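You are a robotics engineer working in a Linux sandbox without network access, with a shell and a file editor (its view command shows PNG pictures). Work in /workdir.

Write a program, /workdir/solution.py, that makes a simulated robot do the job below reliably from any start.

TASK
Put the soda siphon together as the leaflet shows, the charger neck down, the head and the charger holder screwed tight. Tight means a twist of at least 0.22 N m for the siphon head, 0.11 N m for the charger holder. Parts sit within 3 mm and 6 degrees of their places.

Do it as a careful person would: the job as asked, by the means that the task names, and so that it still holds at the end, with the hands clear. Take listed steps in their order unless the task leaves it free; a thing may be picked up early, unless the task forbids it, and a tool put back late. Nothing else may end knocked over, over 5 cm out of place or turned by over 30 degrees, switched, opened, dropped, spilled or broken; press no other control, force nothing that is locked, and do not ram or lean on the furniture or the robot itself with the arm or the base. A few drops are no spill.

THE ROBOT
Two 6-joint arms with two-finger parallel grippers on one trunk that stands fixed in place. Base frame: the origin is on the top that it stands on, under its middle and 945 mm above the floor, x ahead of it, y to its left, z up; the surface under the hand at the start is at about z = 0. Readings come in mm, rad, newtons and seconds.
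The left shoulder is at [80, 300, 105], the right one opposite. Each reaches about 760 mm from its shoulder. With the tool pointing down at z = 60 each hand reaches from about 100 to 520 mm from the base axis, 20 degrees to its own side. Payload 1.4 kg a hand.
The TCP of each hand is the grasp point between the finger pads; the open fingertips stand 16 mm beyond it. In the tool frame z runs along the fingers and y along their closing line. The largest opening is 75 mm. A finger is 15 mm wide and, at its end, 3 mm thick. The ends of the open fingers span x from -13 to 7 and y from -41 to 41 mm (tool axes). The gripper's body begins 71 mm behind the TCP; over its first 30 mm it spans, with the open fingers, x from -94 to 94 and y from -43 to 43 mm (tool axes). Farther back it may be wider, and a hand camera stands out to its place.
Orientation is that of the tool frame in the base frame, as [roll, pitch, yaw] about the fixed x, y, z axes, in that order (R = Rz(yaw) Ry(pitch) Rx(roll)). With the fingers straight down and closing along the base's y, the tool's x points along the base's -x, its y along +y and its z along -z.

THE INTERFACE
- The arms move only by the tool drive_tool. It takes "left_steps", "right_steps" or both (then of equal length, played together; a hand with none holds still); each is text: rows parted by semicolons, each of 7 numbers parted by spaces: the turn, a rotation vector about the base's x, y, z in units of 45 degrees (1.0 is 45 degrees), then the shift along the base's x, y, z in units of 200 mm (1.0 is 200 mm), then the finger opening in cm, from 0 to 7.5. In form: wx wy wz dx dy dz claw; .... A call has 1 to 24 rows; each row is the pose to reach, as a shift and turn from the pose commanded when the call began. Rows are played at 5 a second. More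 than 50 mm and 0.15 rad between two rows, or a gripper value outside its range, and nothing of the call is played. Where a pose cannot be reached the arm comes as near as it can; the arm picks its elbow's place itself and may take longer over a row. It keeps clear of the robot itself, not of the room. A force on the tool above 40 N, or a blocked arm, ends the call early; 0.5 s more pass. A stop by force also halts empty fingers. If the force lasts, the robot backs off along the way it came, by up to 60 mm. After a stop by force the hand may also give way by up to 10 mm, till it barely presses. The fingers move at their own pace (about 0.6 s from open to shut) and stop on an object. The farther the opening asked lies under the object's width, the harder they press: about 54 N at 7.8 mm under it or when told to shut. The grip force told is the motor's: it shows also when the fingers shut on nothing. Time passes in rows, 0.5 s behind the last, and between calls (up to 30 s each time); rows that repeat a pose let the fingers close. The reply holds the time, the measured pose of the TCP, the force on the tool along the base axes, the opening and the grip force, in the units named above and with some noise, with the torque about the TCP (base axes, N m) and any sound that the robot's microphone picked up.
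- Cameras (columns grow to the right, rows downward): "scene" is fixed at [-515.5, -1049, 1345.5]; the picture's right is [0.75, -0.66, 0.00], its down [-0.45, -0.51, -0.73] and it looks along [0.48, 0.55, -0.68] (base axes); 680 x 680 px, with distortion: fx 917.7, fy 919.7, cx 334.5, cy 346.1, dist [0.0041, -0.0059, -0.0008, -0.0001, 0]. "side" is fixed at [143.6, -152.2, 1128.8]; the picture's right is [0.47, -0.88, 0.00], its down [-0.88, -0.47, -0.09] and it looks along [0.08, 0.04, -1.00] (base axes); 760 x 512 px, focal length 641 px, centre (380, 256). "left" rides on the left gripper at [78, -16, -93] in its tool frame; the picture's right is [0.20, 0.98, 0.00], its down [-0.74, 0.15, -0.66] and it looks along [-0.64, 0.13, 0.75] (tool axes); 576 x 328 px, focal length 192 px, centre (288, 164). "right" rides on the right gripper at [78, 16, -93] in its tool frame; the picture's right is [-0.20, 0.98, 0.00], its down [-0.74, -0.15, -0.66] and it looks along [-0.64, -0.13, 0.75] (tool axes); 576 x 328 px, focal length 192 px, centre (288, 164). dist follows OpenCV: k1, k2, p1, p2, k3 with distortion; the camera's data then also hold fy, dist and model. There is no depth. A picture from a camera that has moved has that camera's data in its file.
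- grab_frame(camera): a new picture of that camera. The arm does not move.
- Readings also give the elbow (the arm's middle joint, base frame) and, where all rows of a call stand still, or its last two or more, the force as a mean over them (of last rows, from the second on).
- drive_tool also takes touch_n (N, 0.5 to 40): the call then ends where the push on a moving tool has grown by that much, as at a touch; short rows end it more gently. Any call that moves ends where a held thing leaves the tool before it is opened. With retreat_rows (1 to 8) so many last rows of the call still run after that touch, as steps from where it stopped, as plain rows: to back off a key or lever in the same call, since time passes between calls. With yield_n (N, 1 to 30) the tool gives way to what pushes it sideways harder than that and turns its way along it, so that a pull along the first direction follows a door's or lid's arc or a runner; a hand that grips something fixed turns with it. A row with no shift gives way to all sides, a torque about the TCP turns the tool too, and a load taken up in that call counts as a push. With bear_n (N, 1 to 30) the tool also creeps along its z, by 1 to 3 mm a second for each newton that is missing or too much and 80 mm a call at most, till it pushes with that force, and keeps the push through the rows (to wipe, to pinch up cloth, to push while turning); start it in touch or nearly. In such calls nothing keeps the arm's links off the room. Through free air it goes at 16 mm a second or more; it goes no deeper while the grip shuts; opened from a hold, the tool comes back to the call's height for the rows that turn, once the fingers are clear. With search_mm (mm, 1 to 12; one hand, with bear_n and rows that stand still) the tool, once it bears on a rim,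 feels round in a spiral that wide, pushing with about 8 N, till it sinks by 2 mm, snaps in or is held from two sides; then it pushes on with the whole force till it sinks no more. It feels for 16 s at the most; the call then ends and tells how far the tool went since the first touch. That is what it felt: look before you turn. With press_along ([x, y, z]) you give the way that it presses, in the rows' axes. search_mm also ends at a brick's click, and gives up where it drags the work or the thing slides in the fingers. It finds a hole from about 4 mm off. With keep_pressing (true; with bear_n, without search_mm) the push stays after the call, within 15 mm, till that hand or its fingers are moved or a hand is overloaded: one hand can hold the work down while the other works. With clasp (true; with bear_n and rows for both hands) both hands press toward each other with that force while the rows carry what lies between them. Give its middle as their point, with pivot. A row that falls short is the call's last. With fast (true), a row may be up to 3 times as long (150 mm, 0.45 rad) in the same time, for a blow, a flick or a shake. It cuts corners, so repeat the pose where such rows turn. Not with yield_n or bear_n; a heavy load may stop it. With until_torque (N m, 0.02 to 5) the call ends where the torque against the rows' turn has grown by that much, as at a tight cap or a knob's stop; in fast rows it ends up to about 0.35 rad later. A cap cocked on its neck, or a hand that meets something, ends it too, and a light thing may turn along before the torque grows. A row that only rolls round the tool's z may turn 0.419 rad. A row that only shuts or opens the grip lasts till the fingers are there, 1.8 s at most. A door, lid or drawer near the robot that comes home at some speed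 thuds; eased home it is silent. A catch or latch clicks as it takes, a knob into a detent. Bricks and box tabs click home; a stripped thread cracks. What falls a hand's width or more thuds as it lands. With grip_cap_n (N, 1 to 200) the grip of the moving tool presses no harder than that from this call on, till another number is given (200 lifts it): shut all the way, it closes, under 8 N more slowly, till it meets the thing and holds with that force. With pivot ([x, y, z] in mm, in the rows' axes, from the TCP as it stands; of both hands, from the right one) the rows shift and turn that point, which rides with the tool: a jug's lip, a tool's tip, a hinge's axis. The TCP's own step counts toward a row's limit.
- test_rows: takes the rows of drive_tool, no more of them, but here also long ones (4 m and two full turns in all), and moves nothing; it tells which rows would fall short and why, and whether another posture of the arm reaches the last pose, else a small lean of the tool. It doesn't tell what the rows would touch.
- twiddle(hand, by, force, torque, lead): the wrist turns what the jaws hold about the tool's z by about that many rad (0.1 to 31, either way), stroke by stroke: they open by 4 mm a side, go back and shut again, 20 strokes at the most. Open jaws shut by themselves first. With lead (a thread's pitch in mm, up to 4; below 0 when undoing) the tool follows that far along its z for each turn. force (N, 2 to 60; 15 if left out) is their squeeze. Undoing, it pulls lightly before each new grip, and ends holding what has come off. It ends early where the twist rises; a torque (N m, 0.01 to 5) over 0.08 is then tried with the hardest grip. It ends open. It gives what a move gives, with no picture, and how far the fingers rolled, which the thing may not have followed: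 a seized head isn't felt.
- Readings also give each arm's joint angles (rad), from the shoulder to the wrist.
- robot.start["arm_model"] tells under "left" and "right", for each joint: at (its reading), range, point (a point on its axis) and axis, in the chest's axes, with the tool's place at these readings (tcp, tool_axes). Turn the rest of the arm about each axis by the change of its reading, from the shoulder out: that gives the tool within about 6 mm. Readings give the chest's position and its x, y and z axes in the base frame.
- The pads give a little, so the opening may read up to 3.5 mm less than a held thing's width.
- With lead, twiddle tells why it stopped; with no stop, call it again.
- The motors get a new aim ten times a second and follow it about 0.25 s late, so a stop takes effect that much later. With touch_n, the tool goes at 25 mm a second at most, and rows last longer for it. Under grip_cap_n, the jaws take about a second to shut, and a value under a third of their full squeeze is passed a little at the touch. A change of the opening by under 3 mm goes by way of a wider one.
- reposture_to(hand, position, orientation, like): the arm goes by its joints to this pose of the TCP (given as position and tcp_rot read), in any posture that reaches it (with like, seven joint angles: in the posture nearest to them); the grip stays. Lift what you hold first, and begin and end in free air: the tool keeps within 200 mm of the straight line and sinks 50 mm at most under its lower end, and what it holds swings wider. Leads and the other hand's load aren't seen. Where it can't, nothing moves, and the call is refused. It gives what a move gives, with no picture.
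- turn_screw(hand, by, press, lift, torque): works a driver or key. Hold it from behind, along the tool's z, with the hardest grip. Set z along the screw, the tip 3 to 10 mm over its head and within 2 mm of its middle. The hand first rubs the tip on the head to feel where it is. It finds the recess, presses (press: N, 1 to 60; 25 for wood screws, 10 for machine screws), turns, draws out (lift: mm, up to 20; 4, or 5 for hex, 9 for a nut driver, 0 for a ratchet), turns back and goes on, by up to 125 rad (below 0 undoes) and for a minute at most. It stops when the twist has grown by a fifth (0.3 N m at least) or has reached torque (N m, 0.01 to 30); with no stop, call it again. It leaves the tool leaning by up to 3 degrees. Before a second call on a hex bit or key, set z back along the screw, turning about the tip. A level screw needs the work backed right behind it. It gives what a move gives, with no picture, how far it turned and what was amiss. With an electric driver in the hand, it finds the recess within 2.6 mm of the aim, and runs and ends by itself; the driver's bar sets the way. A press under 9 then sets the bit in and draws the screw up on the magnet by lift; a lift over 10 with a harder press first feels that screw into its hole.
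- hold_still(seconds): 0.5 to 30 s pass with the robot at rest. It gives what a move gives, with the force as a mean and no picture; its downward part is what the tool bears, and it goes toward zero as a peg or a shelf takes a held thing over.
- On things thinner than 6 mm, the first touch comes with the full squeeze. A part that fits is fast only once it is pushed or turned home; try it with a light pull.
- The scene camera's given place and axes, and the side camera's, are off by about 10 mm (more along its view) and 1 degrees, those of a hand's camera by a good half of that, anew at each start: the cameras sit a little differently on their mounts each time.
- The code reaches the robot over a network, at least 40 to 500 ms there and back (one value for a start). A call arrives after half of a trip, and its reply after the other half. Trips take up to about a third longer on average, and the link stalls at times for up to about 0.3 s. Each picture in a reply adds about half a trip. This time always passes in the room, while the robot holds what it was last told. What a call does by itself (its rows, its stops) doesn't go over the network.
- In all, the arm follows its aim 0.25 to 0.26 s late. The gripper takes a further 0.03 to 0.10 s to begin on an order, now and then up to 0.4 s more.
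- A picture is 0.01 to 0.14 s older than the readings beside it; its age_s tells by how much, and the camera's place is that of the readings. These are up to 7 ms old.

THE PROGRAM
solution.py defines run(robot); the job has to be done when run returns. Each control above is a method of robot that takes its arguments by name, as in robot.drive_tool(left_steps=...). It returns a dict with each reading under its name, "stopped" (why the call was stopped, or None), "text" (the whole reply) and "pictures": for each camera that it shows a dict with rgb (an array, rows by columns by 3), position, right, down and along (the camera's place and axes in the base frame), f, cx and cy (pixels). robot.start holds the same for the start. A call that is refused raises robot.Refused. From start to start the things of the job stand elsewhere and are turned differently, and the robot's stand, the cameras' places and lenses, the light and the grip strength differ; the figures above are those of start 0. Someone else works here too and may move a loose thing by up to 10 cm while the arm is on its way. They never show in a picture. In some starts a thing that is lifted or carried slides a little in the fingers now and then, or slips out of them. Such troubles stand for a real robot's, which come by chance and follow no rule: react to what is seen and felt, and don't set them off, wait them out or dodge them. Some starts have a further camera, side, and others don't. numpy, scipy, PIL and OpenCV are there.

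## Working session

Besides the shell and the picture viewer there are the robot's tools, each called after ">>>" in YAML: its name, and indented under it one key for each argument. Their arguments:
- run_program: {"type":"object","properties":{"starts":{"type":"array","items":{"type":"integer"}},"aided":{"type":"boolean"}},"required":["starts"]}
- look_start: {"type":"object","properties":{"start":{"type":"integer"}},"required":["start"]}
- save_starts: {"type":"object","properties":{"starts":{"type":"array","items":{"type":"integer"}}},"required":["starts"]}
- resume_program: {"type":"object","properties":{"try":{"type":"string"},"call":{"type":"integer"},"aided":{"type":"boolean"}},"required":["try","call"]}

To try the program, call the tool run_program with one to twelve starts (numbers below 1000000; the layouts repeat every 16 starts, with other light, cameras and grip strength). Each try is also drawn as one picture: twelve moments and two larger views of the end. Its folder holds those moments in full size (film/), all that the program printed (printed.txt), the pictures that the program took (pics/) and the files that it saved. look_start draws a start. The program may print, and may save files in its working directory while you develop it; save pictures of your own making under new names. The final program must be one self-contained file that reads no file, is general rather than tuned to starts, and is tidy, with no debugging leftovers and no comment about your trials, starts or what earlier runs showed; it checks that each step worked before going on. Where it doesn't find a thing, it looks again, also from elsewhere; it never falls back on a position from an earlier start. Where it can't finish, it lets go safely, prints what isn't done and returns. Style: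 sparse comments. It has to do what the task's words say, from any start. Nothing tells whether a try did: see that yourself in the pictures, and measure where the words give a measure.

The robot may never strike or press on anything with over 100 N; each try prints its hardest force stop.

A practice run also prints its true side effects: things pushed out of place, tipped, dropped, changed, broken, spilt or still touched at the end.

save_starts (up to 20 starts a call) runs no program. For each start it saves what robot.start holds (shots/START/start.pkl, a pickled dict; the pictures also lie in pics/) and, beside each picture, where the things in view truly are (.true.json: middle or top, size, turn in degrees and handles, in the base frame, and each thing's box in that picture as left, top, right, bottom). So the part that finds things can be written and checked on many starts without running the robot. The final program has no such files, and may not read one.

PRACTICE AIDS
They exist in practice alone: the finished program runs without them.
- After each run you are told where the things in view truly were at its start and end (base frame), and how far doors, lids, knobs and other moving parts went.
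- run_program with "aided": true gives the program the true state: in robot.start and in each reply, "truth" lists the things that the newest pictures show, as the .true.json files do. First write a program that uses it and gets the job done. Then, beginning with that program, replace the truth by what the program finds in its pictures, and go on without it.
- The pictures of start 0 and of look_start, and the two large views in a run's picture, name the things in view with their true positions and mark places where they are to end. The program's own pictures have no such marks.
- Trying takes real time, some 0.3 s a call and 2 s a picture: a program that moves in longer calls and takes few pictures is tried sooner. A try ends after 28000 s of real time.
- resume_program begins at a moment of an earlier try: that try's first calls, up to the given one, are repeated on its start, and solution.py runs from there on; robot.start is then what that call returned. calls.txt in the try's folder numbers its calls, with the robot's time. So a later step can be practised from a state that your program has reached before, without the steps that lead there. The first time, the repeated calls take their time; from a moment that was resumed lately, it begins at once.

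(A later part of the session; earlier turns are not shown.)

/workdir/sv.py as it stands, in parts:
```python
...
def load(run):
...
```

```bash
cd /workdir && cat src/c_world.py src/d_motion.py
```

```text
# ---------------------------------------------------------------- what is where

CAMERA_AT = np.array([77.9, -15.7, -93.1])
CAMERA_AXES = turn(rotvec([[0.2031, 0.9792, 0], [-0.7385, 0.153, -0.6567], [-0.643, 0.1334, 0.7542]]))
JOINT_OFFSET = np.array([0.9, 0.9, 0.9, 1.2, 1.8, 1.8]) * DEG
JOINT_PLAY = np.array([0.35, 0.3, 0.3, 0.5, 0.7, 0.7]) * DEG
MAST = np.c_[beads((0, 0, 110), (-165, 0, 630), 18), np.full(18, 32.0)]


class Arm:
    """`error` holds what the joint readings lack: six lasting offsets, then six of passing play."""

    def __init__(self, name, side, first):
        self.name, self.side, self.slot = name, side, slice(first, first + 12)
        self.error, self.slack = np.zeros(12), np.zeros(6)
        self.eye = CAMERA_AT * [1, side, 1]
        self.lens = np.diag([side, 1, 1]) @ CAMERA_AXES @ np.diag([1, side, 1])
        self.opening = self.width = FULL_OPEN
        self.read = self.force = self.torque = self.part = None

    @property
    def q(self):
        return self.read + self.error[:6] + self.error[6:]

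    def pose(self):
        return forward(self.q, self.side)

    def balls(self):
        return np.column_stack(arm_balls(self.q, self.side, self.width))

    def correct(self, step):
        self.error += step


class Part:
    """A round part; while `arm` carries it, its pose is kept in tool axes."""

    def __init__(self, name, shape, p=None):
        self.name, self.shape = name, shape
        self.p, self.axis = p, UP
        self.arm = self.slot = None
        self.hull, self.shown = shape, (-1, 999)

    def frame(self):
        return self.arm.pose() if self.arm else (np.zeros(3), np.eye(3))

    def pose(self):
        p, R = self.frame()
        return p + R @ self.p, R @ self.axis

    def at(self, z):
        p, axis = self.pose()
        return p + z * axis

    def bounds(self):
        return self.at(self.shape.height / 2), np.hypot(self.shape.height / 2, self.shape.radius) + 1

    def gap(self, X, hull=False):
        p, axis = self.pose()
        return (self.hull if hull else self.shape).gap(norm(across(X - p, axis)), (X - p) @ axis)

    def balls(self):
        """Balls that cover the part, from its lower end up, in the frame that its pose is kept in."""
        z = np.linspace(4, self.shape.height - 4, int(self.shape.height / 10))
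        return np.c_[self.p + z[:, None] * self.axis, self.hull.radius_at(z) + 1]

    def correct(self, step):
        if self.p is not None:
            self.p, self.axis = self.p + step[:3], turn(step[3:]) @ self.axis


@dataclass
class Box:
    middle: np.ndarray
    R: np.ndarray
    half: np.ndarray

    def bounds(self):
        return self.middle, norm(self.half)

    def gap(self, X, hull=False):
        d = np.abs((X - self.middle) @ self.R) - self.half
        return norm(np.maximum(d, 0)) + np.minimum(d.max(-1), 0)


def carry(twist, source, target):
    """A shift and turn (6 rows) about `source`, restated about `target`."""
    return np.vstack([twist[:3] - skew(target - source) @ twist[3:], twist[3:]])


class Belief:
    """One Kalman filter over the arms' joint errors and the parts' poses."""

    def __init__(self, arms, parts):
        self.bodies = list(arms) + list(parts)
        self.P = np.diag(np.r_[JOINT_OFFSET, JOINT_PLAY, JOINT_OFFSET, JOINT_PLAY, np.zeros(6 * len(parts))] ** 2)
        for i, part in enumerate(parts):
            part.slot = slice(24 + 6 * i, 30 + 6 * i)

    def reset(self, part, shift, lean, about=0):
        """Forget a part's past: its point at height `about` is known to `shift`, its axis to `lean`."""
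        self.P[part.slot] = self.P[:, part.slot] = 0
        self.loosen(part, shift, lean, about)

    def loosen(self, part, shift, lean, about=0):
        L = carry(np.diag(np.r_[np.ones(3) * shift, np.ones(3) * lean]), about * part.axis, np.zeros(3))
        self.P[part.slot, part.slot] += L @ L.T

    def wander(self, arm, travel):
        play = slice(arm.slot.start + 6, arm.slot.stop)
        keep = np.exp(-travel / 0.25)
        arm.error[6:] *= keep
        self.P[play] *= keep[:, None]
        self.P[:, play] *= keep
        self.P[play, play] += np.diag(JOINT_PLAY ** 2 * (1 - keep ** 2) + np.minimum(0.5 * travel, 0.1 * DEG) ** 2)

    def twist(self, body, X):
        """How a body moves at X with the filter's state."""
        H = np.zeros((6, len(self.P)))
        if isinstance(body, Arm):
            H[:, body.slot] = np.tile(carry(jacobian(body.q, body.side), body.pose()[0], X), 2)
            return H
        H[:, body.slot] = carry(np.kron(np.eye(2), body.frame()[1]), body.at(0), X)
        return H + self.twist(body.arm, X) if body.arm else H

    def doubt(self, a, b, X, axis=UP):
        """How uncertain two bodies' relative shift at X and their relative lean are."""
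        H = self.twist(a, X) - self.twist(b, X)
        H[3:] = across(H[3:].T, axis).T
        C = H @ self.P @ H.T
        return tuple(np.sqrt(np.linalg.eigvalsh(C[i:i + 3, i:i + 3])[-1]) for i in (0, 3))

    def update(self, H, miss, noise, gate=np.inf):
        S = np.linalg.inv(H @ self.P @ H.T + noise)
        surprise = np.sqrt(miss @ S @ miss)
        if surprise < gate:
            K = self.P @ H.T @ S
            self.P -= K @ H @ self.P
            self.P = (self.P + self.P.T) / 2
            for body in self.bodies:
                body.correct((K @ miss)[body.slot])
        return surprise

    def observe(self, arm, part, sight, eye, gate):
        ray, reach = unit(sight.pivot - eye), norm(sight.pivot - eye)
        along, sideways = np.outer(ray, ray), np.eye(3) - np.outer(ray, ray)
        noise = np.linalg.inv(sight.info + np.diag([1e-5] * 3 + [1.0] * 3))
        miss = noise @ (sight.info + sight.prior) @ np.r_[sight.shift, rotvec(sight.R)]
        noise[:3, :3] += (0.0015 * reach) ** 2 * sideways + (0.25 / part.shape.radius * reach) ** 2 * along
        noise[3:, 3:] += (0.25 * DEG) ** 2 * along + (1.0 * DEG) ** 2 * sideways
        return self.update(self.twist(part, sight.pivot) - self.twist(arm, sight.pivot), miss, noise, gate)


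class World:
    def __init__(self):
        self.left, self.right = self.arms = Arm('left', 1, 0), Arm('right', -1, 12)
        self.parts = [Part('bottle', BOTTLE), Part('measuring sleeve', SLEEVE), Part('riser tube', RISER),
                      Part('siphon head', HEAD), Part('charger', CHARGER), Part('charger holder', HOLDER)]
        self.bottle, self.sleeve, self.riser, self.head, self.charger, self.holder = self.parts
        self.head.hull = Shape([(23, 0), (23, 8), (55, 8), (55, 45), (20, 45), (17, 49), (13, 49), (13, 64)])
        self.belief = Belief(self.arms, self.parts)
        self.stands = [Part('stand', Shape([(r, 0), (r, 100)]), np.array(p, float))
                       for r, p in ((52, ARM_BASE), (52, ARM_BASE * [1, -1, 1]), (54, (0, 0, 0)))]
        self.boxes = {}

    def other(self, arm):
        return self.right if arm is self.left else self.left

    def loose(self):
        return [part for part in self.parts if part.p is not None]

    def solids(self, *but):
        return [s for s in self.loose() + self.stands + list(self.boxes.values()) if not any(s is b for b in but)]

    def note(self, reply):
        for arm in self.arms:
            read = np.array(reply[arm.name + '_joint angles'], float)[[0, 1, 3, 4, 5, 6]]
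            if arm.read is not None:
                self.belief.wander(arm, np.maximum(np.abs(read - arm.read) - 0.001, 0))
                arm.slack = arm.slack + arm.read - read
            arm.read, arm.width = read, reply[arm.name + '_gripper_width']
            arm.force, arm.torque = (np.array(reply[arm.name + key], float) for key in ('_force', '_ft_torque'))

    def calibrate(self, arm, picture):
        """Settle the camera's seat on the hand by how it sees the open fingers."""
        view = View(picture)
        view.eye, view.R = arm.eye, arm.lens
        sight = find_fingers(view)
        if sight.quality > 0.5:
            arm.eye, arm.lens = arm.eye - sight.R.T @ sight.shift, arm.lens @ sight.R
        return sight.quality > 0.5

    def hand_view(self, arm, picture):
        view = View(picture)
        view.eye, view.R = arm.eye, arm.lens
        for piece in finger_corners(arm.width) + [HOUSING]:
            view.cover(piece)
        self.aim(arm, view)
        return view

    def aim(self, arm, view, part=None):
        """Give a hand's picture its camera's present place, and tell it what stands in the way."""
        p, R = arm.pose()
        view.eye, view.R = p + R @ arm.eye, arm.lens @ R.T
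        view.balls, view.solids = np.vstack([self.other(arm).balls(), MAST]), self.solids(part)

    def sight(self, arm, view, part, slack=0):
        self.aim(arm, view, part)
        p, axis = part.pose()
        doubt, lean = self.belief.doubt(part, arm, part.at(np.clip(part.shown, 0, part.shape.height).mean()), axis)
        return find_round(view, part.shape, p, axis, doubt + 1.5 + slack, lean + 1.0 * DEG, part.shown)

    def see(self, arm, view, part, gate=6):
        """Look for a part where it is believed to be; if it is there, learn from it."""
        sight = self.sight(arm, view, part)
        good = sight.quality > 0.45 and sight.count >= 20
        return good and self.belief.observe(arm, part, sight, view.eye, gate) < gate


# ---------------------------------------------------------------- moving about

ROW_SHIFT, ROW_TURN, MOST_ROWS = 36.0, 0.12, 24
CEILING = 205.0


def strides(p, R):
    """Shift and turn between the poses that follow each other along the last pose axis."""
    cos = (dot(R[..., 1:, :, :], R[..., :-1, :, :]).sum(-1) - 1) / 2
    return norm(np.diff(p, axis=-2)), np.arccos(np.clip(cos, -1, 1))


class Rig(World):
    def __init__(self, robot):
        super().__init__()
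        self.robot, self.random = robot, np.random.default_rng(0)
        self.note(robot.start)

    def picture(self, camera):
        return self.robot.grab_frame(camera=camera)['pictures'][camera]

    def look(self, arm, *parts):
        """Take a picture by hand and tell, for each part asked, whether it is seen where it should be."""
        view = self.hand_view(arm, self.picture(arm.name))
        return [self.see(arm, view, part) for part in parts]

    def play(self, arm, path, keep=0.8, **options):
        """Drive through joint angles; returns why the robot stopped early, if it did.

        The arm comes to rest short of its command. `keep` is the share of that slack it should make up later."""
        path = np.asarray(path) - (arm.q - arm.read)
        for rows in np.array_split(path, -(-len(path) // MOST_ROWS)):
            p0, R0 = forward(arm.read + arm.slack, arm.side)
            p, R = forward(rows, arm.side)
            table = np.c_[rotvec(R @ R0.T) / (45 * DEG), (p - p0) / 200, np.full(len(p), arm.opening / 10)]
            steps = '; '.join(' '.join(f'{x:.5f}' for x in row) for row in table)
            reply = self.robot.drive_tool(**{arm.name + '_steps': steps}, **options)
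            self.note(reply)
            arm.slack = np.zeros(6) if reply['stopped'] else np.clip(rows[-1] - arm.read, -DEG, DEG)
            if reply['stopped']:
                return reply['stopped']
        arm.slack *= keep
        return None

    def line(self, arm, p, R=None, step=ROW_SHIFT, about=None):
        """Joint angles on the way to a pose; the point `about` (else the TCP) goes straight."""
        p0, R0 = arm.pose()
        R = R0 if R is None else R
        lever = np.zeros(3) if about is None else R0.T @ (about - p0)
        w = rotvec(R @ R0.T)
        n = int(max((norm(p - p0) + norm(lever) * norm(w) / 2) / step, norm(w) / ROW_TURN)) + 1
        t = np.arange(1, n + 1)[:, None] / n
        Rs = turn(t * w) @ R0
        q, room = inverse((p0 + R0 @ lever) * (1 - t) + (p + R @ lever) * t - Rs @ lever, Rs, arm.side)
        if room.min() < -0.06:
            raise Trouble(f'the {arm.name} arm cannot reach')
        return q

    def glide(self, arm, p, R=None, step=ROW_SHIFT, about=None, **options):
        return self.play(arm, self.line(arm, p, R, step, about), **options)

    def nudge(self, arm, shift, **options):
        return self.glide(arm, arm.pose()[0] + shift, **options)

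    def jaws(self, arm, opening, **options):
        arm.opening = min(opening, FULL_OPEN)
        self.play(arm, [arm.q + arm.slack] * 2, keep=1, **options)

    def settle(self, arm, p, R, about=None, within=0.35):
        """Glide to a pose and repeat that until the readings agree."""
        lever = np.zeros(3) if about is None else arm.pose()[1].T @ (about - arm.pose()[0])
        for _ in range(4):
            stopped = self.glide(arm, p, R, 8, about, keep=0.35)
            at, turned = arm.pose()
            if stopped or norm((at + turned @ lever - p - R @ lever) * [1, 1, 0.5]) < within:
                return stopped
        return None

    def gaps(self, arm, q, opening=None, load=None, touching=()):
        """For each pose and each ball of the arm, the distance to the nearest thing.

        Fingers and load may meet what is in `touching`."""
        X, radii = arm_balls(q, arm.side, arm.width if opening is None else opening, load)
        first_finger = X.shape[-2] - FINGER_BALLS - (0 if load is None else len(load))
        other = self.other(arm)
        gap = np.minimum(ball_gap(X, np.vstack([other.balls(), MAST])), X[..., 2] + 10)
        gap = np.minimum(gap, np.minimum(670 - X[..., 0], 720 - np.abs(X[..., 1])))
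        for solid in self.solids(arm.part):
            middle, size = solid.bounds()
            near = norm(X - middle) - radii < size + 70
            near[..., :UPPER_BALLS] &= solid is not self.stands[arm is self.right]
            near[..., first_finger:] &= not any(solid is t for t in touching)
            gap[near] = np.minimum(gap[near], solid.gap(X[near], hull=True))
        own = norm(X[..., LINK_BALLS:, None, :] - X[..., None, :UPPER_BALLS:2, :]).min(-1) - 46
        gap[..., LINK_BALLS:] = np.minimum(gap[..., LINK_BALLS:], own)
        return gap - radii

    def route(self, arm, goal):
        """Joint angles of a short way that keeps well clear and, where it can, above all loose things."""
        load, start = arm.part.balls() if arm.part else None, arm.q

        def through(vias, n):
            stops = np.concatenate([[[start]] * len(vias), vias, [[goal]] * len(vias)], 1)
            legs = np.linspace(stops[:, :-1], stops[:, 1:], n, endpoint=False, axis=2).reshape(len(vias), -1, 6)
            return np.concatenate([legs, stops[:, -1:]], 1)

        def cost(vias):
            q = through(vias, 7)
            p, R = forward(q, arm.side)
            shift, swung = strides(p, R)
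            lowest = p[..., 2] - 20 if load is None else np.minimum(p[..., 2] - 20, p[..., 2] + R[..., 2, :] @ load[0, :3])
            price = 1 + np.maximum(CEILING - lowest, 0) / 40 + 50 * (inverse(p, R, arm.side)[1] < 0.02)
            price += (np.maximum(40 - self.gaps(arm, q, load=load).min(-1), 0) / 9) ** 3
            return ((shift + 120 * swung) * (price[:, 1:] + price[:, :-1])).sum(1)

        need = min(12, self.gaps(arm, np.array([start, goal]), load=load).min() - 3)
        size = min(np.abs(goal - start).max(), 0.5)
        for attempt in range(4):
            best = beads(start, goal, 4)[1:3]
            for spread in np.geomspace(0.5 * size + 0.25 * attempt, 0.08 * size + 0.01, 6 + 3 * attempt):
                noise = spread * self.random.normal(size=(40, 1, 6)) + spread * self.random.normal(size=(40, 2, 6)) / 2
                vias = np.clip(best + noise * (np.arange(40) > 0)[:, None, None], JOINT_LOW, JOINT_HIGH)
                best = vias[cost(vias).argmin()]
            q = through(best[None], 60)[0]
            p, R = forward(q, arm.side)
            if self.gaps(arm, q, load=load).min() >= need and inverse(p, R, arm.side)[1][10:-10].min() > -0.02:
                shift, swung = strides(p, R)
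                along = np.r_[0, np.cumsum(np.maximum(shift / ROW_SHIFT, swung / ROW_TURN))]
                marks = np.linspace(0, along[-1], int(along[-1]) + 2)[1:]
                return np.stack([np.interp(marks, along, angle) for angle in q.T], 1)
        raise Trouble(f'no clear way for the {arm.name} arm')

    def travel(self, arm, goal):
        stopped = self.play(arm, self.route(arm, goal))
        if stopped:
            raise Trouble(f'the {arm.name} arm was stopped: {stopped}')

    def viewpoint(self, arm, X, reaches, dips, merit=None, target=None):
        """Joint angles from which the hand's camera has X in plain view."""
        azimuth, reach, dip, off = grid(span(np.pi, 10 * DEG), reaches, np.array(dips) * DEG, [0, 12 * DEG, 24 * DEG]).T
        ray = level(azimuth) * np.cos(dip)[:, None] - UP * np.sin(dip)[:, None]
        eye, R = X - ray * reach[:, None], slanted(level(azimuth), 49 * DEG - dip + off)
        q, room = inverse(eye - R @ arm.eye, R, arm.side)
        ok = np.flatnonzero(room > 0.06)
        blockers = np.vstack([self.other(arm).balls(), MAST]), self.solids(target)
        seen = sum(in_sight(eye[ok], X + dz * UP + 0 * eye[ok], *blockers) for dz in (-12, 0, 12))
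        gap = self.gaps(arm, q[ok], FULL_OPEN).min(-1)
        score = seen - (np.maximum(45 - gap, 0) / 20) ** 2 - reach[ok] / 100 - 0.1 * norm(q[ok] - arm.q) - off[ok]
        score += 2 * np.minimum(room[ok], 0.2) + (merit(ray[ok], q[ok]) if merit else 0)
        if not (gap > 15).any():
            raise Trouble(f'the {arm.name} hand finds no place to look from')
        return q[ok[np.where(gap > 15, score, -np.inf).argmax()]]

    def rise(self, arm):
        p, _ = arm.pose()
        self.glide(arm, np.r_[p[:2], 215], slanted(level(0.0), 25 * DEG))

    def park(self, arm):
        self.travel(arm, inverse(np.array([280.0, 330 * arm.side, 300]), slanted(level(0.0), 45 * DEG), arm.side)[0])
```

```bash
cd /workdir && sed -n 45,80p src/b_vision.py && cat wrap.py x0.py x3.py x4.py
```

```text
        d = np.diff(P, axis=0)
        length = norm(d)
        nr, nz = d[:, 1] / length, -d[:, 0] / length
        cos = (P[:-1, 0] - nz * (up - P[:-1, 1]) / np.maximum(nr, 1e-9)) / out
        points, tangents = [np.zeros((0, 3))], [np.zeros((0, 3))]
        for k in np.flatnonzero((nr > 1e-3) & (np.abs(cos) < 1)):
            n = max(1, round(length[k] / step))
            rz = P[k] + ((np.arange(n) + 0.5) / n)[:, None] * d[k]
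            for sign in (1, -1):
                lift = np.array([[cos[k], sign * np.sqrt(1 - cos[k] ** 2), 0], UP])
                points.append(rz @ lift)
                tangents.append(np.tile(d[k] @ lift / length[k], (n, 1)))
        rings = [(*P[k], k) for k in range(1, len(P) - 1)]
        if up > self.height + 0.15 * out:
            rings += [(r, self.height, 0) for r in self.holes]
        for r, z, k in rings:
            n = max(8, int(2 * np.pi * r / step))
            a = (np.arange(n) + 0.5) * 2 * np.pi / n
            if k:
                below, above = (nr[j] * (out * np.cos(a) - r) + nz[j] * (up - z) > 0 for j in (k - 1, k))
                convex = d[k - 1, 0] * d[k, 1] > d[k - 1, 1] * d[k, 0]
                crease = any(abs(z - c) < 0.01 for c in self.creases)
                a = a[((below ^ above) & convex) | (below & above & crease)]
            points.append(r * level(a) + z * UP)
            tangents.append(level(a + np.pi / 2))
        X, T = np.vstack(points), np.vstack(tangents)
        ray = X[:, None] + unit([out, 0, up] - X)[:, None] * np.geomspace(1.5, 2.5 * self.radius + 20, 14)[:, None]
        seen = (np.hypot(ray[..., 0], ray[..., 1]) > self.radius_at(ray[..., 2]) - 0.3).all(1)
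        return X[seen], T[seen]


BOTTLE = Shape([(42, 0), (42, 5), (40, 9.5), (29.1, 9.7), (29, 138.4), (28.2, 145.3), (26.9, 149.9), (23.7, 156.3),
                (20.7, 160.4), (17.4, 164.7), (17.3, 178), (16.2, 180)], [9.7], [12.3])
SLEEVE = Shape([(11, 0), (11, 50.7), (15.8, 50.7), (15.8, 59)], [50.7, 59], [4.8])
RISER = Shape([(3.5, 0), (3.5, 160.8), (14.3, 160.8), (14.3, 170)])
HEAD = Shape([(23.3, 0), (23.3, 27), (22.4, 36), (21.5, 41.6), (19.2, 45.5), (16.5, 48.6), (12.5, 48.6), (12.5, 64)],
# ---- development wrapper
import pickle,time,traceback,os
np.set_printoptions(precision=1,suppress=True,linewidth=200)
NM={'siphon bottle':'bottle','measuring sleeve':'sleeve','riser tube':'riser','gas charger':'charger','siphon head':'head','charger holder':'holder'}
class Dev:
    def __init__(s,robot):
        s.r=robot; s.start=robot.start; s.Refused=robot.Refused; s.T={}; s.n=0; s.f=open('dev.txt','w',buffering=1); s.log=[('start',{},robot.start)]; s.w=None; s.snaps={}; s.op={}; s.t0=time.time(); s.truth(robot.start); os.makedirs('ov',exist_ok=True)
    def truth(s,rep):
        s.fresh=set()
        for t in rep.get('truth',[]): s.T[NM.get(t['name'],t['name'])]=t; s.fresh.add(NM.get(t['name'],t['name']))
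    def say(s,*a): print(f'[{s.n} {time.time()-s.t0:.0f}s]',*a,file=s.f)
    def __getattr__(s,name):
        def call(**kw):
            if s.w is not None:
                d=plain(s.w)
                for a in d['arms']: a['opening']=s.op.get(a['name'],a['opening'])
                s.snaps[s.n]=pickle.dumps(d); s.op={a.name:a.opening for a in s.w.arms}
            rep=getattr(s.r,name)(**kw); s.n+=1; s.truth(rep); s.log.append((name,kw,rep)); s.last=rep
            if name!='grab_frame':
                h='left' if 'left_steps' in kw or kw.get('hand')=='left' else 'right' if 'right_steps' in kw else getattr(s,'h','right'); s.h=h; rows=kw.get(h+'_steps','').split(';')
                last=np.array(rows[-1].split(),float) if rows[0] else np.zeros(7)
                snd=[l for l in rep['text'].split('\n') if not l.startswith(('left_','right_','time_s','chest','truth','left joints allow','right joints allow'))]
                s.say(name[:5],h[0],len(rows),'d',last[3:6]*200,'w%.0f'%(45*norm(last[:3])),{k:v for k,v in kw.items() if 'steps' not in k} or '','P',np.array(rep[h+'_position']),'F',np.array(rep[h+'_force']),'T',rep[h+'_ft_torque'],'g',rep[h+'_gripper_width'],rep[h+'_gripper_force'],rep['stopped'] or '',' '.join(snd)[:200])
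            return rep
        return call
    def save(s):
        if s.w is not None: s.snaps[s.n]=pickle.dumps(plain(s.w))
        pickle.dump(s.log,open('log.pkl','wb')); pickle.dump(s.snaps,open('snaps.pkl','wb'))
def plain(w):
    def sh(x): return (x.profile,x.creases,x.holes)
    key={id(getattr(w,k)):k for k in NM.values()}
    return dict(P=w.belief.P,boxes={k:(b.middle,b.R,b.half) for k,b in w.boxes.items()},
        arms=[{k:(key.get(id(v)) if k=='part' else v) for k,v in a.__dict__.items()} for a in w.arms],
        parts=[{k:(sh(v) if isinstance(v,Shape) else (v and v.name) if k=='arm' else v) for k,v in p.__dict__.items()} for p in w.parts])
def restore(w,run,n):
    d=pickle.loads(pickle.load(open(f'/workdir/runs/{run}/snaps.pkl','rb'))[n]); w.belief.P=d['P']; w.boxes={k:Box(*b) for k,b in d['boxes'].items()}
    for a,x in zip(w.arms,d['arms']): a.__dict__.update(x); a.part=getattr(w,a.part) if a.part else None
    for p,x in zip(w.parts,d['parts']): p.__dict__.update(x); p.arm=getattr(w,p.arm) if p.arm else None; p.shape=Shape(*p.shape); p.hull=Shape(*p.hull)
    w.dev.n=n
def spy(w,dev):
    dev.w=w; w.dev=dev; hv=w.hand_view; see=w.see; sight=w.sight
    def hand_view(arm,pic):
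        v=hv(arm,pic); v.im=(255*(pic['rgb'][:,:,::-1]/255.)**.7).astype(np.uint8).copy(); v.id=dev.n; v.txt=arm.name[0]+str(dev.n); dump(v); return v
    def dump(v):
        im=v.im[::-1,::-1].copy(); cv2.putText(im,v.txt,(4,14),0,.45,(0,255,255),1); cv2.imwrite(f'ov/{v.id:04d}.png',im)
    def sight2(arm,view,part,*a,**k):
        s=sight(arm,view,part,*a,**k); dev.s=s; return s
    def see2(arm,view,part,*a,**k):
        p0=part.pose()[0]; ok=see(arm,view,part,*a,**k); s=dev.s; key=[k for k in NM.values() if getattr(w,k) is part]; key=key[0] if key else part.name
        X,_=view.visible(*view.edge_points(part.shape,s.p,s.axis,part.shown))
        for u in np.round(view.pixels(X)).astype(int) if len(X) else []: view.im[u[1],u[0]]=(0,255,0) if ok else (0,0,255)
        view.txt+=f' {key[:3]} {s.quality:.2f}'; dump(view); t=dev.T.get(key) if key in dev.fresh else None
        dev.say('   see',arm.name[0],key,ok,f'q{s.quality:.2f} n{s.count}','shift',s.shift,'rot',rotvec(s.R)/DEG,'est',part.at(part.shape.height/2),part.pose()[1][:2]/DEG,*(['true',t['centre'],t['tilt'],t['yaw']] if t else []))
        return ok
    w.hand_view,w.see,w.sight=hand_view,see2,sight2
def aided(w,dev):
    T=dev.T
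    for k in NM.values():
        if k in T:
            part=getattr(w,k); part.p=np.r_[T[k]['centre'][:2],T[k]['foot_top_z'][0]].astype(float); w.belief.reset(part,np.array([2,2,.5]),(2 if k in('riser','charger','sleeve') else .3)*DEG)
    w.riser.shown=(47,999); w.charger.shown=(17,999)
    for k,n in(('parts block','block'),('leaflet','leaflet')):
        if k in T: w.boxes[n]=Box(np.array(T[k]['centre'],float),turn(UP*T[k]['yaw']*DEG),np.array(T[k]['size'],float)/2)
def report(dev,*keys):
    dev.grab_frame(camera='side' if 'side' in dev.start['pictures'] else 'scene')
    dev.say('TRUE',*[(k,dev.T[k]['centre'],dev.T[k]['foot_top_z'],dev.T[k]['tilt'],dev.T[k]['yaw']) for k in keys if k in dev.fresh])
def run(robot):
    dev=Dev(robot)
    try: main(dev)
    except Exception: dev.say(traceback.format_exc()); print(traceback.format_exc()[-600:])
    dev.save()
def choose(w,arm,part,z,tilts):
    az,tilt=grid(span(np.pi,8*DEG),np.array(tilts)*DEG).T
    R=slanted(level(az),tilt); p=part.at(z); back=unit(UP*.5-R[...,2])
    q,room=inverse(p+np.array([0,35,70])[:,None,None]*back,R,arm.side); room=np.minimum(room.min(0),inverse(p+70*UP,R,arm.side)[1]); ok=np.flatnonzero(room>.06)
    gap=w.gaps(arm,q[:,ok],touching=[part]).min((0,2)); i=(np.minimum(gap,25)+20*np.minimum(room[ok],.3)-3*np.abs(q[0,ok,5])).argmax()
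    w.dev.say('grasp',az[ok[i]]/DEG,tilt[ok[i]]/DEG,gap[i],room[ok[i]]); return R[ok[i]],back[ok[i]]
def take(w,arm,part,z):
    p,R=arm.pose(); axis=R.T@part.axis; g=R.T@(part.at(z)-p); w.dev.say('in hand',g,axis); axis=unit(axis*[1,0,1]); part.axis,part.p,part.arm,arm.part=axis,g*[1,0,1]-z*axis,arm,part
    w.belief.reset(part,np.array([1.5,.5,1.5]),np.array([1,2,1])*DEG,z)
def drop(w,arm,opening):
    part=arm.part; part.p,part.axis=part.pose(); part.arm=arm.part=None; w.belief.reset(part,3,2*DEG); w.jaws(arm,opening)
def pick(w,arm,part,z,tilts,cap,lift,short=0):
    if arm.opening<70: w.jaws(arm,75)
    R,back=choose(w,arm,part,z,tilts)
    w.travel(arm,inverse(part.at(z)+70*back,R,arm.side)[0]); w.look(arm,part)
    for d in(20,0,0):
        R=turn(swing(R[:,1],unit(across(R[:,1],part.axis))))@R
        w.settle(arm,part.at(z)+d*back-short*unit(across(R[:,2],UP)),R,within=1 if d else .5); w.look(arm,part)
    w.jaws(arm,0,grip_cap_n=cap); w.jaws(arm,0); take(w,arm,part,z); w.look(arm,part)
    if w.nudge(arm,UP*lift,step=10):
        p=part.pose()[0]; part.arm=arm.part=None; part.p,part.axis=p*[1,1,0],UP; w.belief.reset(part,np.array([8,8,.5]),.3*DEG); w.jaws(arm,75); w.look(arm,part); return pick(w,arm,part,z,tilts,cap,lift,short)
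    part.shown=(-1,999); w.look(arm,part)
def over(w,arm,h,R=None,**kw):
    part,b=arm.part,w.bottle; p,R0=arm.pose(); R=R0 if R is None else R
    R=turn(swing(R@part.axis,UP))@R
    return b.at(h)-R@part.p,R
def bring(w,arm,hs,az=None):
    part,b,o=arm.part,w.bottle,w.other(arm); top=b.shape.height
    tilt=np.arctan2(-part.axis[0],-part.axis[2]); a=span(np.pi,5*DEG); R=slanted(level(a),tilt)
    q,room=inverse(b.at(top+15)-R@part.p,R,arm.side); room=np.minimum(room,inverse(b.at(top-30)-R@part.p,R,arm.side)[1])
    i=(np.minimum(room,.3)-.1*np.abs(q[:,5])).argmax() if az is None else np.abs(a-az).argmin(); w.dev.say('over',a[i]/DEG,room[i])
    w.travel(arm,inverse(*over(w,arm,top+25,R[i]),arm.side)[0]); w.look(arm,part,b)
    w.travel(o,w.viewpoint(o,b.at(top+5),[200,230],[5,15],lambda ray,q:-4*(ray@level(a[i]))**2,b)); w.look(o,b,part)
    for h in hs:
        w.settle(arm,*over(w,arm,top+h),about=part.at(max(-h,0))); part.shown=(max(-h+2,-1) if part not in(w.head,w.holder) else -1,999); w.look(arm,part,b); w.look(o,b,part)
        w.dev.say('OFFSET',part.at(max(-h,0))-b.at(top),part.pose()[1][:2]/DEG)
def steady(w,arm,cap=40):
    b=w.bottle
    if arm.opening<70: w.jaws(arm,75)
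    az,z,tilt=grid(span(np.pi,8*DEG),[110,118,126],np.array([80,85,90])*DEG).T
    R=slanted(level(az),tilt); p=b.at(z[:,None]); back=-level(az)
    q,room=inverse(p+np.array([4,35,70])[:,None,None]*back,R,arm.side); room=room.min(0); ok=np.flatnonzero(room>.04)
    gap=w.gaps(arm,q[:,ok],touching=[b]).min((0,2)); j=(np.minimum(gap,25)+20*np.minimum(room[ok],.3)-3*np.abs(q[0,ok,5])).argmax(); i=ok[j]
    w.dev.say('steady',az[i]/DEG,z[i],tilt[i]/DEG,gap[j],room[i])
    w.travel(arm,q[2,i]); w.look(arm,b)
    for d in(25,4): w.settle(arm,b.at(z[i])+d*back[i],R[i],within=1); w.look(arm,b)
    w.jaws(arm,0,grip_cap_n=cap); w.look(arm,b)
def spin(w,arm,angle,down=0,**kw):
    p,R=arm.pose(); c=w.bottle.at(p[2]); T=turn(angle*UP); c=c if arm.part is None else arm.part.at(50)
    return w.glide(arm,c+T@(p-c)-down*UP,T@R,about=c,**kw)
def regrip(w,arm,part,z,az,tilt,cap,opening):
    drop(w,arm,opening); w.belief.reset(part,2,.3*DEG); part.axis=UP
    R=slanted(level(az),tilt); w.glide(arm,part.at(z),R); w.look(arm,part,w.bottle); w.settle(arm,part.at(z),R,within=1)
    w.jaws(arm,0,grip_cap_n=cap); take(w,arm,part,z)
def tell(dev,*keys): dev.say('TRUE',*[(k,dev.T[k]['centre'],dev.T[k]['tilt'],dev.T[k]['yaw']) for k in keys])
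def arc(w,arm,part,z,tilts,opening):
    best=None; az=span(np.pi,4*DEG)+bearing(part.at(0)-ARM_BASE*[1,arm.side,1])
    for t in tilts:
        R=slanted(level(az),t*DEG); q,room=inverse(part.at(z),R,arm.side); ok=room>.08
        ok[ok]=w.gaps(arm,q[ok],opening,touching=[part,w.bottle]).min(-1)>15
        e=np.flatnonzero(np.diff(np.r_[0,ok,0])).reshape(-1,2)
        for a,b in e:
            s=min(az[b-1]-az[a],125*DEG)-.3*t*DEG; m=(az[a]+az[b-1])/2; h=min(az[b-1]-az[a],125*DEG)/2
            if best is None or s>best[0]: best=(s,t*DEG,m+h,m-h)
    w.dev.say('arc',np.array(best)/DEG); return best[1:]
def rows(w,arm,path,openings,**options):
    path=np.asarray(path)-(arm.q-arm.read); p0,R0=forward(arm.read+arm.slack,arm.side); p,R=forward(path,arm.side)
    table=np.c_[rotvec(R@R0.T)/(45*DEG),(p-p0)/200,np.array(openings)/10]; arm.opening=openings[-1]
    reply=w.robot.drive_tool(**{arm.name+'_steps':'; '.join(' '.join(f'{x:.5f}' for x in r) for r in table)},**options); w.note(reply)
    arm.slack=np.zeros(6) if reply['stopped'] else np.clip(path[-1]-arm.read,-2*DEG,2*DEG)*.8
    return reply['stopped']
def ring(w,arm,c,tilt,a,b,step=7*DEG):
    return inverse(c,slanted(level(np.linspace(a,b,int(abs(a-b)/step)+2)),tilt),arm.side)[0]
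def screw(w,arm,part,key,z,tilts,cap,torque,opening,most):
    dev=w.dev; spin(w,arm,-25*DEG,1); w.look(arm,part); tell(dev,key,'bottle')
    drop(w,arm,opening); w.belief.reset(part,2,.3*DEG); part.axis=UP
    tilt,a0,a1=arc(w,arm,part,z,tilts,opening); w.glide(arm,part.at(z)+4*UP,slanted(level(a0),tilt)); w.look(arm,part,w.bottle); w.settle(arm,part.at(z),slanted(level(a0),tilt),within=1); stall=0
    for i in range(most):
        w.belief.loosen(part,np.array([1,1,.5]),0); w.look(arm,part); y0=dev.T[key]['yaw']-dev.T['bottle']['yaw']; dev.say('TRUE',dev.T[key]['centre'],y0,dev.T['bottle']['centre'],dev.T['bottle']['yaw'])
        if i:
            went=(yl-y0+90)%360-90; dev.say('WENT',went,'of',(a0-a1)/DEG); stall+=went<.6*(a0-a1)/DEG or bool(st)
            if stall>=2: break
        yl=y0; q=ring(w,arm,part.at(z),tilt,a0,a1)
        st=rows(w,arm,np.vstack([q[:1],q[:1],q]),[opening,0,0]+[0]*(len(q)-1),grip_cap_n=cap,**({'until_torque':torque} if torque else {}))
        if st or abs(arm.torque[2])>.13:
            w.note(dev.hold_still(seconds=.6)); dev.say('OTHER T',w.other(arm).torque.tolist()); w.look(arm); tell(dev,key,'bottle')
        now=bearing(-arm.pose()[1][:,0]); now=a1+(now-a1+np.pi)%(2*np.pi)-np.pi; q=ring(w,arm,part.at(z),tilt,now,a0,16*DEG)
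        rows(w,arm,np.vstack([[arm.q+arm.slack],q[1:],q[-1:]]),[opening]*(len(q)+1),fast=True)
    w.jaws(arm,0,grip_cap_n=cap); take(w,arm,part,z); q=ring(w,arm,part.at(z),tilt,a0,a0-15*DEG,3.1*DEG)
    for x in q[1:]:
        rows(w,arm,[x,x,x],[0]*3); dev.say('az',bearing(-arm.pose()[1][:,0])/DEG,'OTHER T',w.other(arm).torque.tolist())
    w.look(arm); tell(dev,key,'bottle'); drop(w,arm,opening); w.belief.reset(part,2,.3*DEG); part.axis=UP; w.look(arm,part); tell(dev,key,'bottle')
    w.nudge(arm,-45*arm.pose()[1][:,2]); w.look(arm,part,w.bottle)
def steady(w,arm,cap=40):
    b=w.bottle
    if arm.opening<70: w.jaws(arm,75)
    R=slanted(level(-64*DEG),90*DEG); back=-R[:,2]
    w.travel(arm,inverse(b.at(112)+70*back,R,arm.side)[0]); w.look(arm,b)
    for d in(25,4): w.settle(arm,b.at(112)+d*back,R,within=1.5); w.look(arm,b)
    w.jaws(arm,0,grip_cap_n=cap); w.look(arm,b)
def unsteady(w,arm):
    w.jaws(arm,75); w.nudge(arm,-60*arm.pose()[1][:,2]); w.belief.loosen(w.bottle,np.array([3,3,0]),0); w.look(arm,w.bottle)
def stack(w,part,z):
    b=w.bottle; b.shape=b.shape.topped(part.shape,z); b.hull=b.hull.topped(part.hull,z); part.p=None
def main(dev):
    v=(int(os.getcwd().split('start')[-1])//16-1)%6
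    hc,ht,oc,ot=[(30,.3,20,.16),(40,None,30,None),(200,None,200,None),(20,.25,15,.14),(40,.3,30,.16),(20,None,12,None)][v]
    w=Rig(dev); spy(w,dev); aided(w,dev); L,Rt=w.arms; b=w.bottle; dev.say('VARIANT',hc,ht,oc,ot)
    for a in w.arms: w.calibrate(a,dev.start['pictures'][a.name]); w.rise(a)
    for a in w.arms: w.park(a)
    for a in w.arms:
        w.travel(a,w.viewpoint(a,b.at(120),[260],[25,35],None,b)); w.look(a,*w.loose()); w.park(a)
    if v==3:
        steady(w,L); take(w,L,b,112); w.nudge(L,UP*15,step=8); w.nudge(L,np.array([35,-55,0]),step=15); w.look(L,b); w.nudge(L,-UP*19,step=5); w.look(L,b); drop(w,L,75); b.axis=UP; b.p[2]=0; w.belief.reset(b,np.array([3,3,.5]),.3*DEG); unsteady(w,L); tell(dev,'bottle'); w.park(L)
        w.travel(Rt,w.viewpoint(Rt,b.at(120),[260],[25,35],None,b)); w.look(Rt,*w.loose())
    pick(w,Rt,w.head,66.5,[42],40,40,3)
    bring(w,Rt,[10,4,-3,-9],az=82*DEG); tell(dev,'head')
    steady(w,L); screw(w,Rt,w.head,'head',64,[45,55,65],hc,ht,50,14)
    z=dev.T['head']['centre'][2]-32; unsteady(w,L); w.park(Rt); stack(w,w.head,z); w.park(L)
    pick(w,L,w.charger,58,[35],15,45)
    bring(w,L,[8,4,-4,-10]); tell(dev,'charger')
    drop(w,L,45); w.nudge(L,-40*L.pose()[1][:,2]); w.charger.shown=(15,999); w.look(L,b,w.charger); w.look(Rt,b,w.charger); tell(dev,'charger','head')
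    top=b.shape.height; stack(w,w.charger,dev.T['charger']['foot_top_z'][0]); w.park(L); w.park(Rt)
    pick(w,Rt,w.holder,52,[55],30,40)
    d=top-b.shape.height
    bring(w,Rt,[8,4,-8,d+8,d+3,d-2,d-7],az=82*DEG); tell(dev,'holder','charger')
    steady(w,L); screw(w,Rt,w.holder,'holder',48,[50,60,70],oc,ot,55,12)
    unsteady(w,L); w.park(Rt); w.park(L); report(dev,'holder','head','charger','bottle')
SV=np.array([[5,-15,94,82,116,87],[38,-7,86,79,88,-6],[70,-1,82,80,70,59],[77,-6,87,81,96,-86],[84,-3,100,76,139,-109],[30,-39,120,82,120,-110]])*DEG
def main(dev):
    w=Rig(dev); spy(w,dev)
    for a in w.arms: dev.say('cal',w.calibrate(a,dev.start['pictures'][a.name])); w.rise(a)
    def go(a,q):
        n=int(np.abs(q-a.q).max()/.085)+2; w.play(a,np.linspace(a.q,q,n)[1:])
    for a in w.arms: go(a,SV[0])
    for a in w.arms:
        for q in SV:
            go(a,q); w.look(a)
        go(a,SV[0])
```

```bash
cd /workdir && cat dev.py sv.py s4.py s5.py s6.py fake.py lg.sh ovs.py; cat runs/014_start160/calls.txt | head -40; ls runs/014_start160 runs/014_start160/pics; du -sh runs; df -h /workdir
```

```text
import pickle,time,os,sys,glob
SRC=''.join(open(f).read() for f in sorted(glob.glob('/workdir/src/[a-z]_*.py')))
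exec(compile(SRC,'/workdir/v/all.py','exec')); open('/workdir/v/all.py','w').write(SRC)
np.set_printoptions(precision=2,suppress=True,linewidth=170)
from sheet import sheet
NM={'siphon bottle':'bottle','measuring sleeve':'sleeve','riser tube':'riser','gas charger':'charger','siphon head':'head','charger holder':'holder'}
def paint(view,rgb,items,label='',flip=True):
    im=(255*(rgb[:,:,::-1]/255.)**.7).astype(np.uint8).copy()
    for X,col in items:
        if len(X):
            for u in view.pixels(X):
                if 0<=u[0]<im.shape[1]-1 and 0<=u[1]<im.shape[0]-1: im[int(round(u[1])),int(round(u[0]))]=col
    if flip: im=im[::-1,::-1].copy()
    cv2.putText(im,label,(4,14),0,.45,(0,255,255),1); return im
from dev import *
def load(run):
    log=pickle.load(open(run+'/log.pkl','rb')); T={}
    for _,_,r in log[::-1]:
        for t in r.get('truth',[]): T[NM.get(t['name'],t['name'])]=t
    st=log[0][2]; rec=[]; last=st
    for n,kw,r in log[1:]:
        if n=='grab_frame':
            if kw['camera'] in('left','right'): rec.append((kw['camera'],last,r['pictures'][kw['camera']]))
        else: last=r
    return st,rec,T
RUNS=[r for r in sorted(glob.glob('runs/014_*')) if '172' not in r]
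from sv import *
COL=dict(bottle=([-.45,0,.02],[.45,.08,.08],(25,130)),sleeve=([0,-.02,-.02],[.5,.08,.08],(8,48)),riser=([-.6,-.5,-.5],[.6,.22,.18],(162,169)),charger=([-.7,.22,.7],[.6,.13,.22],(26,58)),head=([-1.25,0,-.03],[.5,.1,.1],(6,36)),holder=([-.8,.95,.03],[.6,.3,.15],(10,54)))
out={}
for run in RUNS[int(sys.argv[1])::2]:
    st,rec,T=load(run); w=World(); w.note(st); t0=time.time()
    for a in w.arms: w.calibrate(a,st['pictures'][a.name])
    C={k:[] for k in COL}
    for i,(cam,r,pic) in enumerate(rec):
        w.note(r); a=getattr(w,cam); v=w.hand_view(a,pic); v.balls=np.vstack([v.balls,a.balls()[:12]])
        G=grid(np.arange(0,450,15.),np.arange(-400,450,15.),[0.]); G=v.visible(G,G)[0]; v.white=np.median(v.read(v.rgb,v.pixels(G)),0)
        for k,(m,s,c) in COL.items():
            part=getattr(w,k); part.colour,part.coloured=(m,s),c; z,h={'riser':(6,47),'charger':(36,17)}.get(k,(0,-1))
            for s in scan(v,part,[(UP*z,UP,(h,999))],lambda X:(X[:,0]>-70)&(X[:,0]<600)&(np.abs(X[:,1])<600)):
                C[k].append((i,s.merit,s.quality,s.count,s.rest[0],s.p,norm(s.p-v.eye)))
    out[run]=(C,T); print(run,time.time()-t0)
pickle.dump(out,open(f'v/cand{sys.argv[1]}.pkl','wb'))
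from dev import *
D={}; [D.update(pickle.load(open(f'v/cand{i}.pkl','rb'))) for i in(0,1)]
for k in NM.values():
    row=[]; fa=[]
    for run,(C,T) in sorted(D.items()):
        c=C[k]; P=np.array([x[4] for x in c]); m=np.array([x[1] for x in c]); vi=np.array([x[0] for x in c]); e=norm((P-T[k]['centre'])[:,:2]); d=np.array([x[6] for x in c])
        near=np.exp(-(norm(P[:,None]-P)/(.13*np.hypot(d[:,None],d)))**2); W=near*np.maximum(m-.3,0)
        tot=sum((W*(vi==i)).max(1) for i in set(vi)); j=tot.argmax(); wt=W[j]/d**2; est=wt@P/wt.sum()
        row.append(f'{tot[j]:.1f}/{tot[e>=100].max(initial=0):.1f}({norm((est-T[k]["centre"])[:2]):.0f})'); fa+=[(round(x[1],2),x[3],run[-3:],x[0],x[4][:2].round().tolist()) for x,ee in zip(c,e) if ee>100 and x[1]>.45]
    print(k,*row,'\n    ',sorted(fa)[::-1][:6])
from dev import *
az=span(np.pi,5*DEG)
def ins(xy,zs,t,side=1):
    R=slanted(level(az),t*DEG); return np.min([inverse(np.r_[xy,z],R,side)[1] for z in zs],0).max()
def arc(xy,z,side=1):
    return max(((inverse(np.r_[xy,z],slanted(level(az),t*DEG),side)[1]>.08).sum()*5) for t in(50,60,70))
def hold(xy,side=1):
    R=slanted(level(az),88*DEG); p=np.r_[xy,115]; q,room=inverse(p-np.array([0,70])[:,None,None]*level(az),R,side); ok=room.min(0)>.06
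    X,r=arm_balls(q[:,ok],side,75.); own=(norm(X[...,LINK_BALLS:,None,:]-X[...,None,:UPPER_BALLS,:]).min(-1)-46-r[LINK_BALLS:]).min((0,2)); st=(norm((X[...,LINK_BALLS:,:]-ARM_BASE)[...,:2])-52-r[LINK_BALLS:]).min((0,2))
    return int(((own>12)&(st>12)).sum()*5)
ys=np.arange(-210,211,35)
for name,f in(('sleeve30',lambda xy:ins(xy,(200,265),30)*100),('sleeve65',lambda xy:ins(xy,(200,265),65)*100),('sleeve90',lambda xy:ins(xy,(200,265),90)*100),('riser55',lambda xy:ins(xy,(205,300,382),55)*100),('riser65',lambda xy:ins(xy,(205,300,382),65)*100),('holder55',lambda xy:ins(xy,(275,360),55)*100),('arc',lambda xy:arc(xy,236)),('hold',hold)):
    print(name,'left arm; y =',ys)
    for x in(160,220,280,340,400,460): print(x,' '.join(f'{f(np.array([x,y])):4.0f}' for y in ys))
# kinematic stand-in for the robot: checks code paths without the simulator
import pickle,sys,os,json,time
D='/workdir/v/fk_start'+sys.argv[-1]; os.makedirs(D,exist_ok=True); src=open('/workdir/solution.py').read(); os.chdir(D); exec(compile(src,'/workdir/solution.py','exec'))
class Fake:
    class Refused(Exception): pass
    def __init__(s,n):
        s.start=pickle.load(open(f'/workdir/shots/{n}/start.pkl','rb')); s.tr=[t for c in s.start['pictures'] for t in json.load(open(f'/workdir/shots/{n}/pics/000_{c}.true.json'))['things']]
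        s.start['truth']=s.tr; s.st={k:v for k,v in s.start.items() if k not in('pictures','truth')}; s.st.update(text='',stopped=None)
    def grab_frame(s,camera):
        p=dict(s.start['pictures'][camera]); p['rgb']=p['rgb']*0; return {'pictures':{camera:p},'truth':s.tr}
    def drive_tool(s,**kw):
        for h,sd in(('left',1),('right',-1)):
            if h+'_steps' in kw:
                rows=np.array([r.split() for r in kw[h+'_steps'].split(';')],float); assert len(rows)<=24
                p,R=forward(np.array(s.st[h+'_joint angles'])[[0,1,3,4,5,6]],sd); P=p+np.vstack([[0,0,0],rows[:,3:6]*200]); Rs=turn(np.vstack([[0,0,0],rows[:,:3]*np.pi/4]))@R
                a,b=strides(P,Rs); k=3 if kw.get('fast') else 1; assert a.max()<50*k and b.max()<.15*k,(a,b)
                q=inverse(P[-1],Rs[-1],sd)[0]; s.st[h+'_joint angles']=np.insert(q,2,0); s.st[h+'_position']=P[-1]; s.st[h+'_gripper_width']=max(rows[-1,6]*10,25)
        return dict(s.st)
    def hold_still(s,**kw): return dict(s.st)
t=time.time(); run(Fake(int(sys.argv[1]))); print(time.time()-t)
#!/bin/bash
# lg.sh RUN from to [grep]
awk -v a=$2 -v b=$3 '{n=substr($1,2)+0; if ($1 !~ /^\[/ || (n>=a && n<=b)) print}' /workdir/runs/$1*/dev.txt | grep -E "${4:-.}" | sed -E 's/ +/ /g; s/\[ /[/g; s/ \]/]/g; s/\.0([],])/\1/g; s/ [0-9]+s\]/]/' | cut -c1-${W:-190}
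import sys,glob,cv2
from sheet import sheet
run=sys.argv[1]; F=sorted(glob.glob(f'runs/{run}/ov/*.png')); lo,hi=(int(x) for x in sys.argv[2].split('-')) if '-' in sys.argv[2] else (0,0)
ids=[int(x) for x in sys.argv[2].split(',')] if not hi else None
F=[f for f in F if (lo<=int(f[-8:-4])<=hi if hi else int(f[-8:-4]) in ids)][:16]
crop=len(sys.argv)>3
ims=[cv2.imread(f) for f in F]
if crop:
    for im in ims: im[40:58,168:408]=im[:18,:240]
    ims=[im[40:,168:408] for im in ims]
sheet(ims,'v/a.png',4 if crop else 3,1.7 if crop else 1)
1 1.9 s drive_tool
2 4.0 s drive_tool
3 8.6 s drive_tool
4 13.2 s drive_tool
5 14.3 s drive_tool
6 14.8 s grab_frame
7 20.1 s drive_tool
8 20.5 s grab_frame
9 24.6 s drive_tool
10 25.1 s grab_frame
11 29.3 s drive_tool
12 33.3 s drive_tool
13 33.8 s grab_frame
14 36.8 s drive_tool
15 37.3 s grab_frame
16 40.9 s drive_tool
17 41.4 s grab_frame
18 46.9 s drive_tool
19 51.9 s drive_tool
20 53.0 s drive_tool
21 53.5 s grab_frame
22 58.7 s drive_tool
23 59.2 s grab_frame
24 63.2 s drive_tool
25 63.7 s grab_frame
26 68.0 s drive_tool
27 72.0 s drive_tool
28 72.4 s grab_frame
29 75.5 s drive_tool
30 76.0 s grab_frame
31 79.6 s drive_tool
32 80.0 s grab_frame
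33 85.6 s drive_tool
34 90.6 s drive_tool
runs/014_start160:
calls.txt
dev.txt
film
film.png
log.pkl
ov
pics
printed.txt
snaps.pkl
solution.py

runs/014_start160/pics:
000_left.json
000_left.png
000_right.json
000_right.png
000_scene.json
000_scene.png
000_side.json
000_side.png
008_left.json
008_left.png
011_left.json
011_left.png
013_left.json
013_left.png
017_left.json
017_left.png
020_left.json
020_left.png
022_left.json
022_left.png
028_right.json
028_right.png
031_right.json
031_right.png
033_right.json
033_right.png
037_right.json
037_right.png
040_right.json
040_right.png
042_right.json
042_right.png
1.5G	runs
Filesystem      Size  Used Avail Use% Mounted on
/dev/vda        252G  3.2G   78G   4% /
```

View /workdir/start0/pics/000_scene.png

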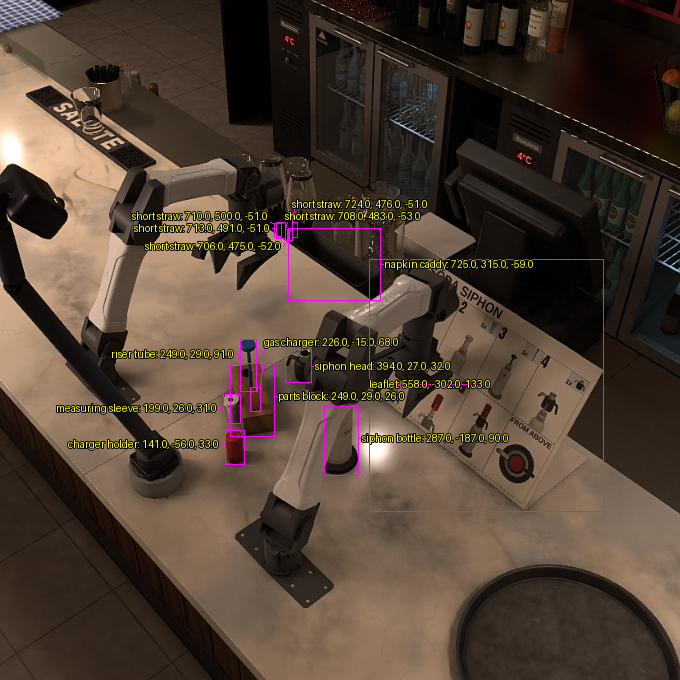

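```bash
cd /workdir && python3 ovs.py 014_start160 1-50 && cat sheet.py && python3 - <<'E'
import json
for n in (0,9,13):
    for c in ('scene','left','right'):
        try: d=json.load(open(f'shots/{n}/pics/000_{c}.true.json'))
        except: continue
        for t in d['things']:
            if t['name'] in('leaflet','parts block') and c=='scene': print(n,t)
E
```

```text
import sys,pickle,cv2,numpy as np
def sheet(ims,out,cols=3,scale=1):
    H=max(i.shape[0] for i in ims);W=max(i.shape[1] for i in ims)
    ims=[cv2.copyMakeBorder(i,0,H-i.shape[0],0,W-i.shape[1],0) for i in ims]
    while len(ims)%cols: ims.append(np.zeros_like(ims[0]))
    S=np.vstack([np.hstack(ims[i:i+cols]) for i in range(0,len(ims),cols)])
    if scale!=1: S=cv2.resize(S,None,fx=scale,fy=scale,interpolation=cv2.INTER_CUBIC if scale>1 else cv2.INTER_AREA)
    cv2.imwrite(out,S)
def pics(run):
    out=[]
    for t,r in pickle.load(open(run+'/log.pkl','rb')):
        if t.startswith('pic'):
            for c,p in r['pictures'].items(): out.append((t,c,p))
    return out
def show(p,c,label='',gamma=.7):
    im=p['rgb'][:,:,::-1]
    if c in('left','right'): im=im[::-1,::-1]
    im=(255*(im/255.)**gamma).astype(np.uint8).copy()
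    cv2.putText(im,label,(4,14),0,.45,(0,255,255),1); return im
if __name__=='__main__':
    P=pics(sys.argv[1]); idx=eval(sys.argv[2]) if len(sys.argv)>2 else range(len(P))
    sheet([show(P[i][2],P[i][1],f'{i} {P[i][1]} {P[i][0][4:]}') for i in idx],'v/a.png',int(sys.argv[3]) if len(sys.argv)>3 else 3)
0 {'name': 'leaflet', 'centre': [558.0, -302.0, 133.0], 'size': [420.0, 193.0, 265.0], 'yaw': -91.0, 'tilt': 0, 'foot_top_z': [0.0, 265.0], 'box': [369, 259, 603, 511]}
0 {'name': 'parts block', 'centre': [249.0, 29.0, 26.0], 'size': [150.0, 60.0, 52.0], 'yaw': -118.0, 'tilt': 0, 'foot_top_z': [0.0, 52.0], 'box': [230, 363, 274, 436]}
9 {'name': 'parts block', 'centre': [339.0, 183.0, 26.0], 'size': [150.0, 60.0, 52.0], 'yaw': -119.0, 'tilt': 0, 'foot_top_z': [0.0, 52.0], 'box': [279, 521, 339, 589]}
9 {'name': 'leaflet', 'centre': [541.0, -218.0, 133.0], 'size': [420.0, 193.0, 265.0], 'yaw': -89.0, 'tilt': 0, 'foot_top_z': [0.0, 265.0], 'box': [-13, 265, 149, 578]}
13 {'name': 'parts block', 'centre': [314.0, 293.0, 26.0], 'size': [150.0, 60.0, 52.0], 'yaw': -85.0, 'tilt': 0, 'foot_top_z': [0.0, 52.0], 'box': [437, 256, 509, 342]}
13 {'name': 'leaflet', 'centre': [460.0, -186.0, 133.0], 'size': [420.0, 193.0, 265.0], 'yaw': -82.0, 'tilt': 0, 'foot_top_z': [0.0, 265.0], 'box': [242, 390, 507, 694]}
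```

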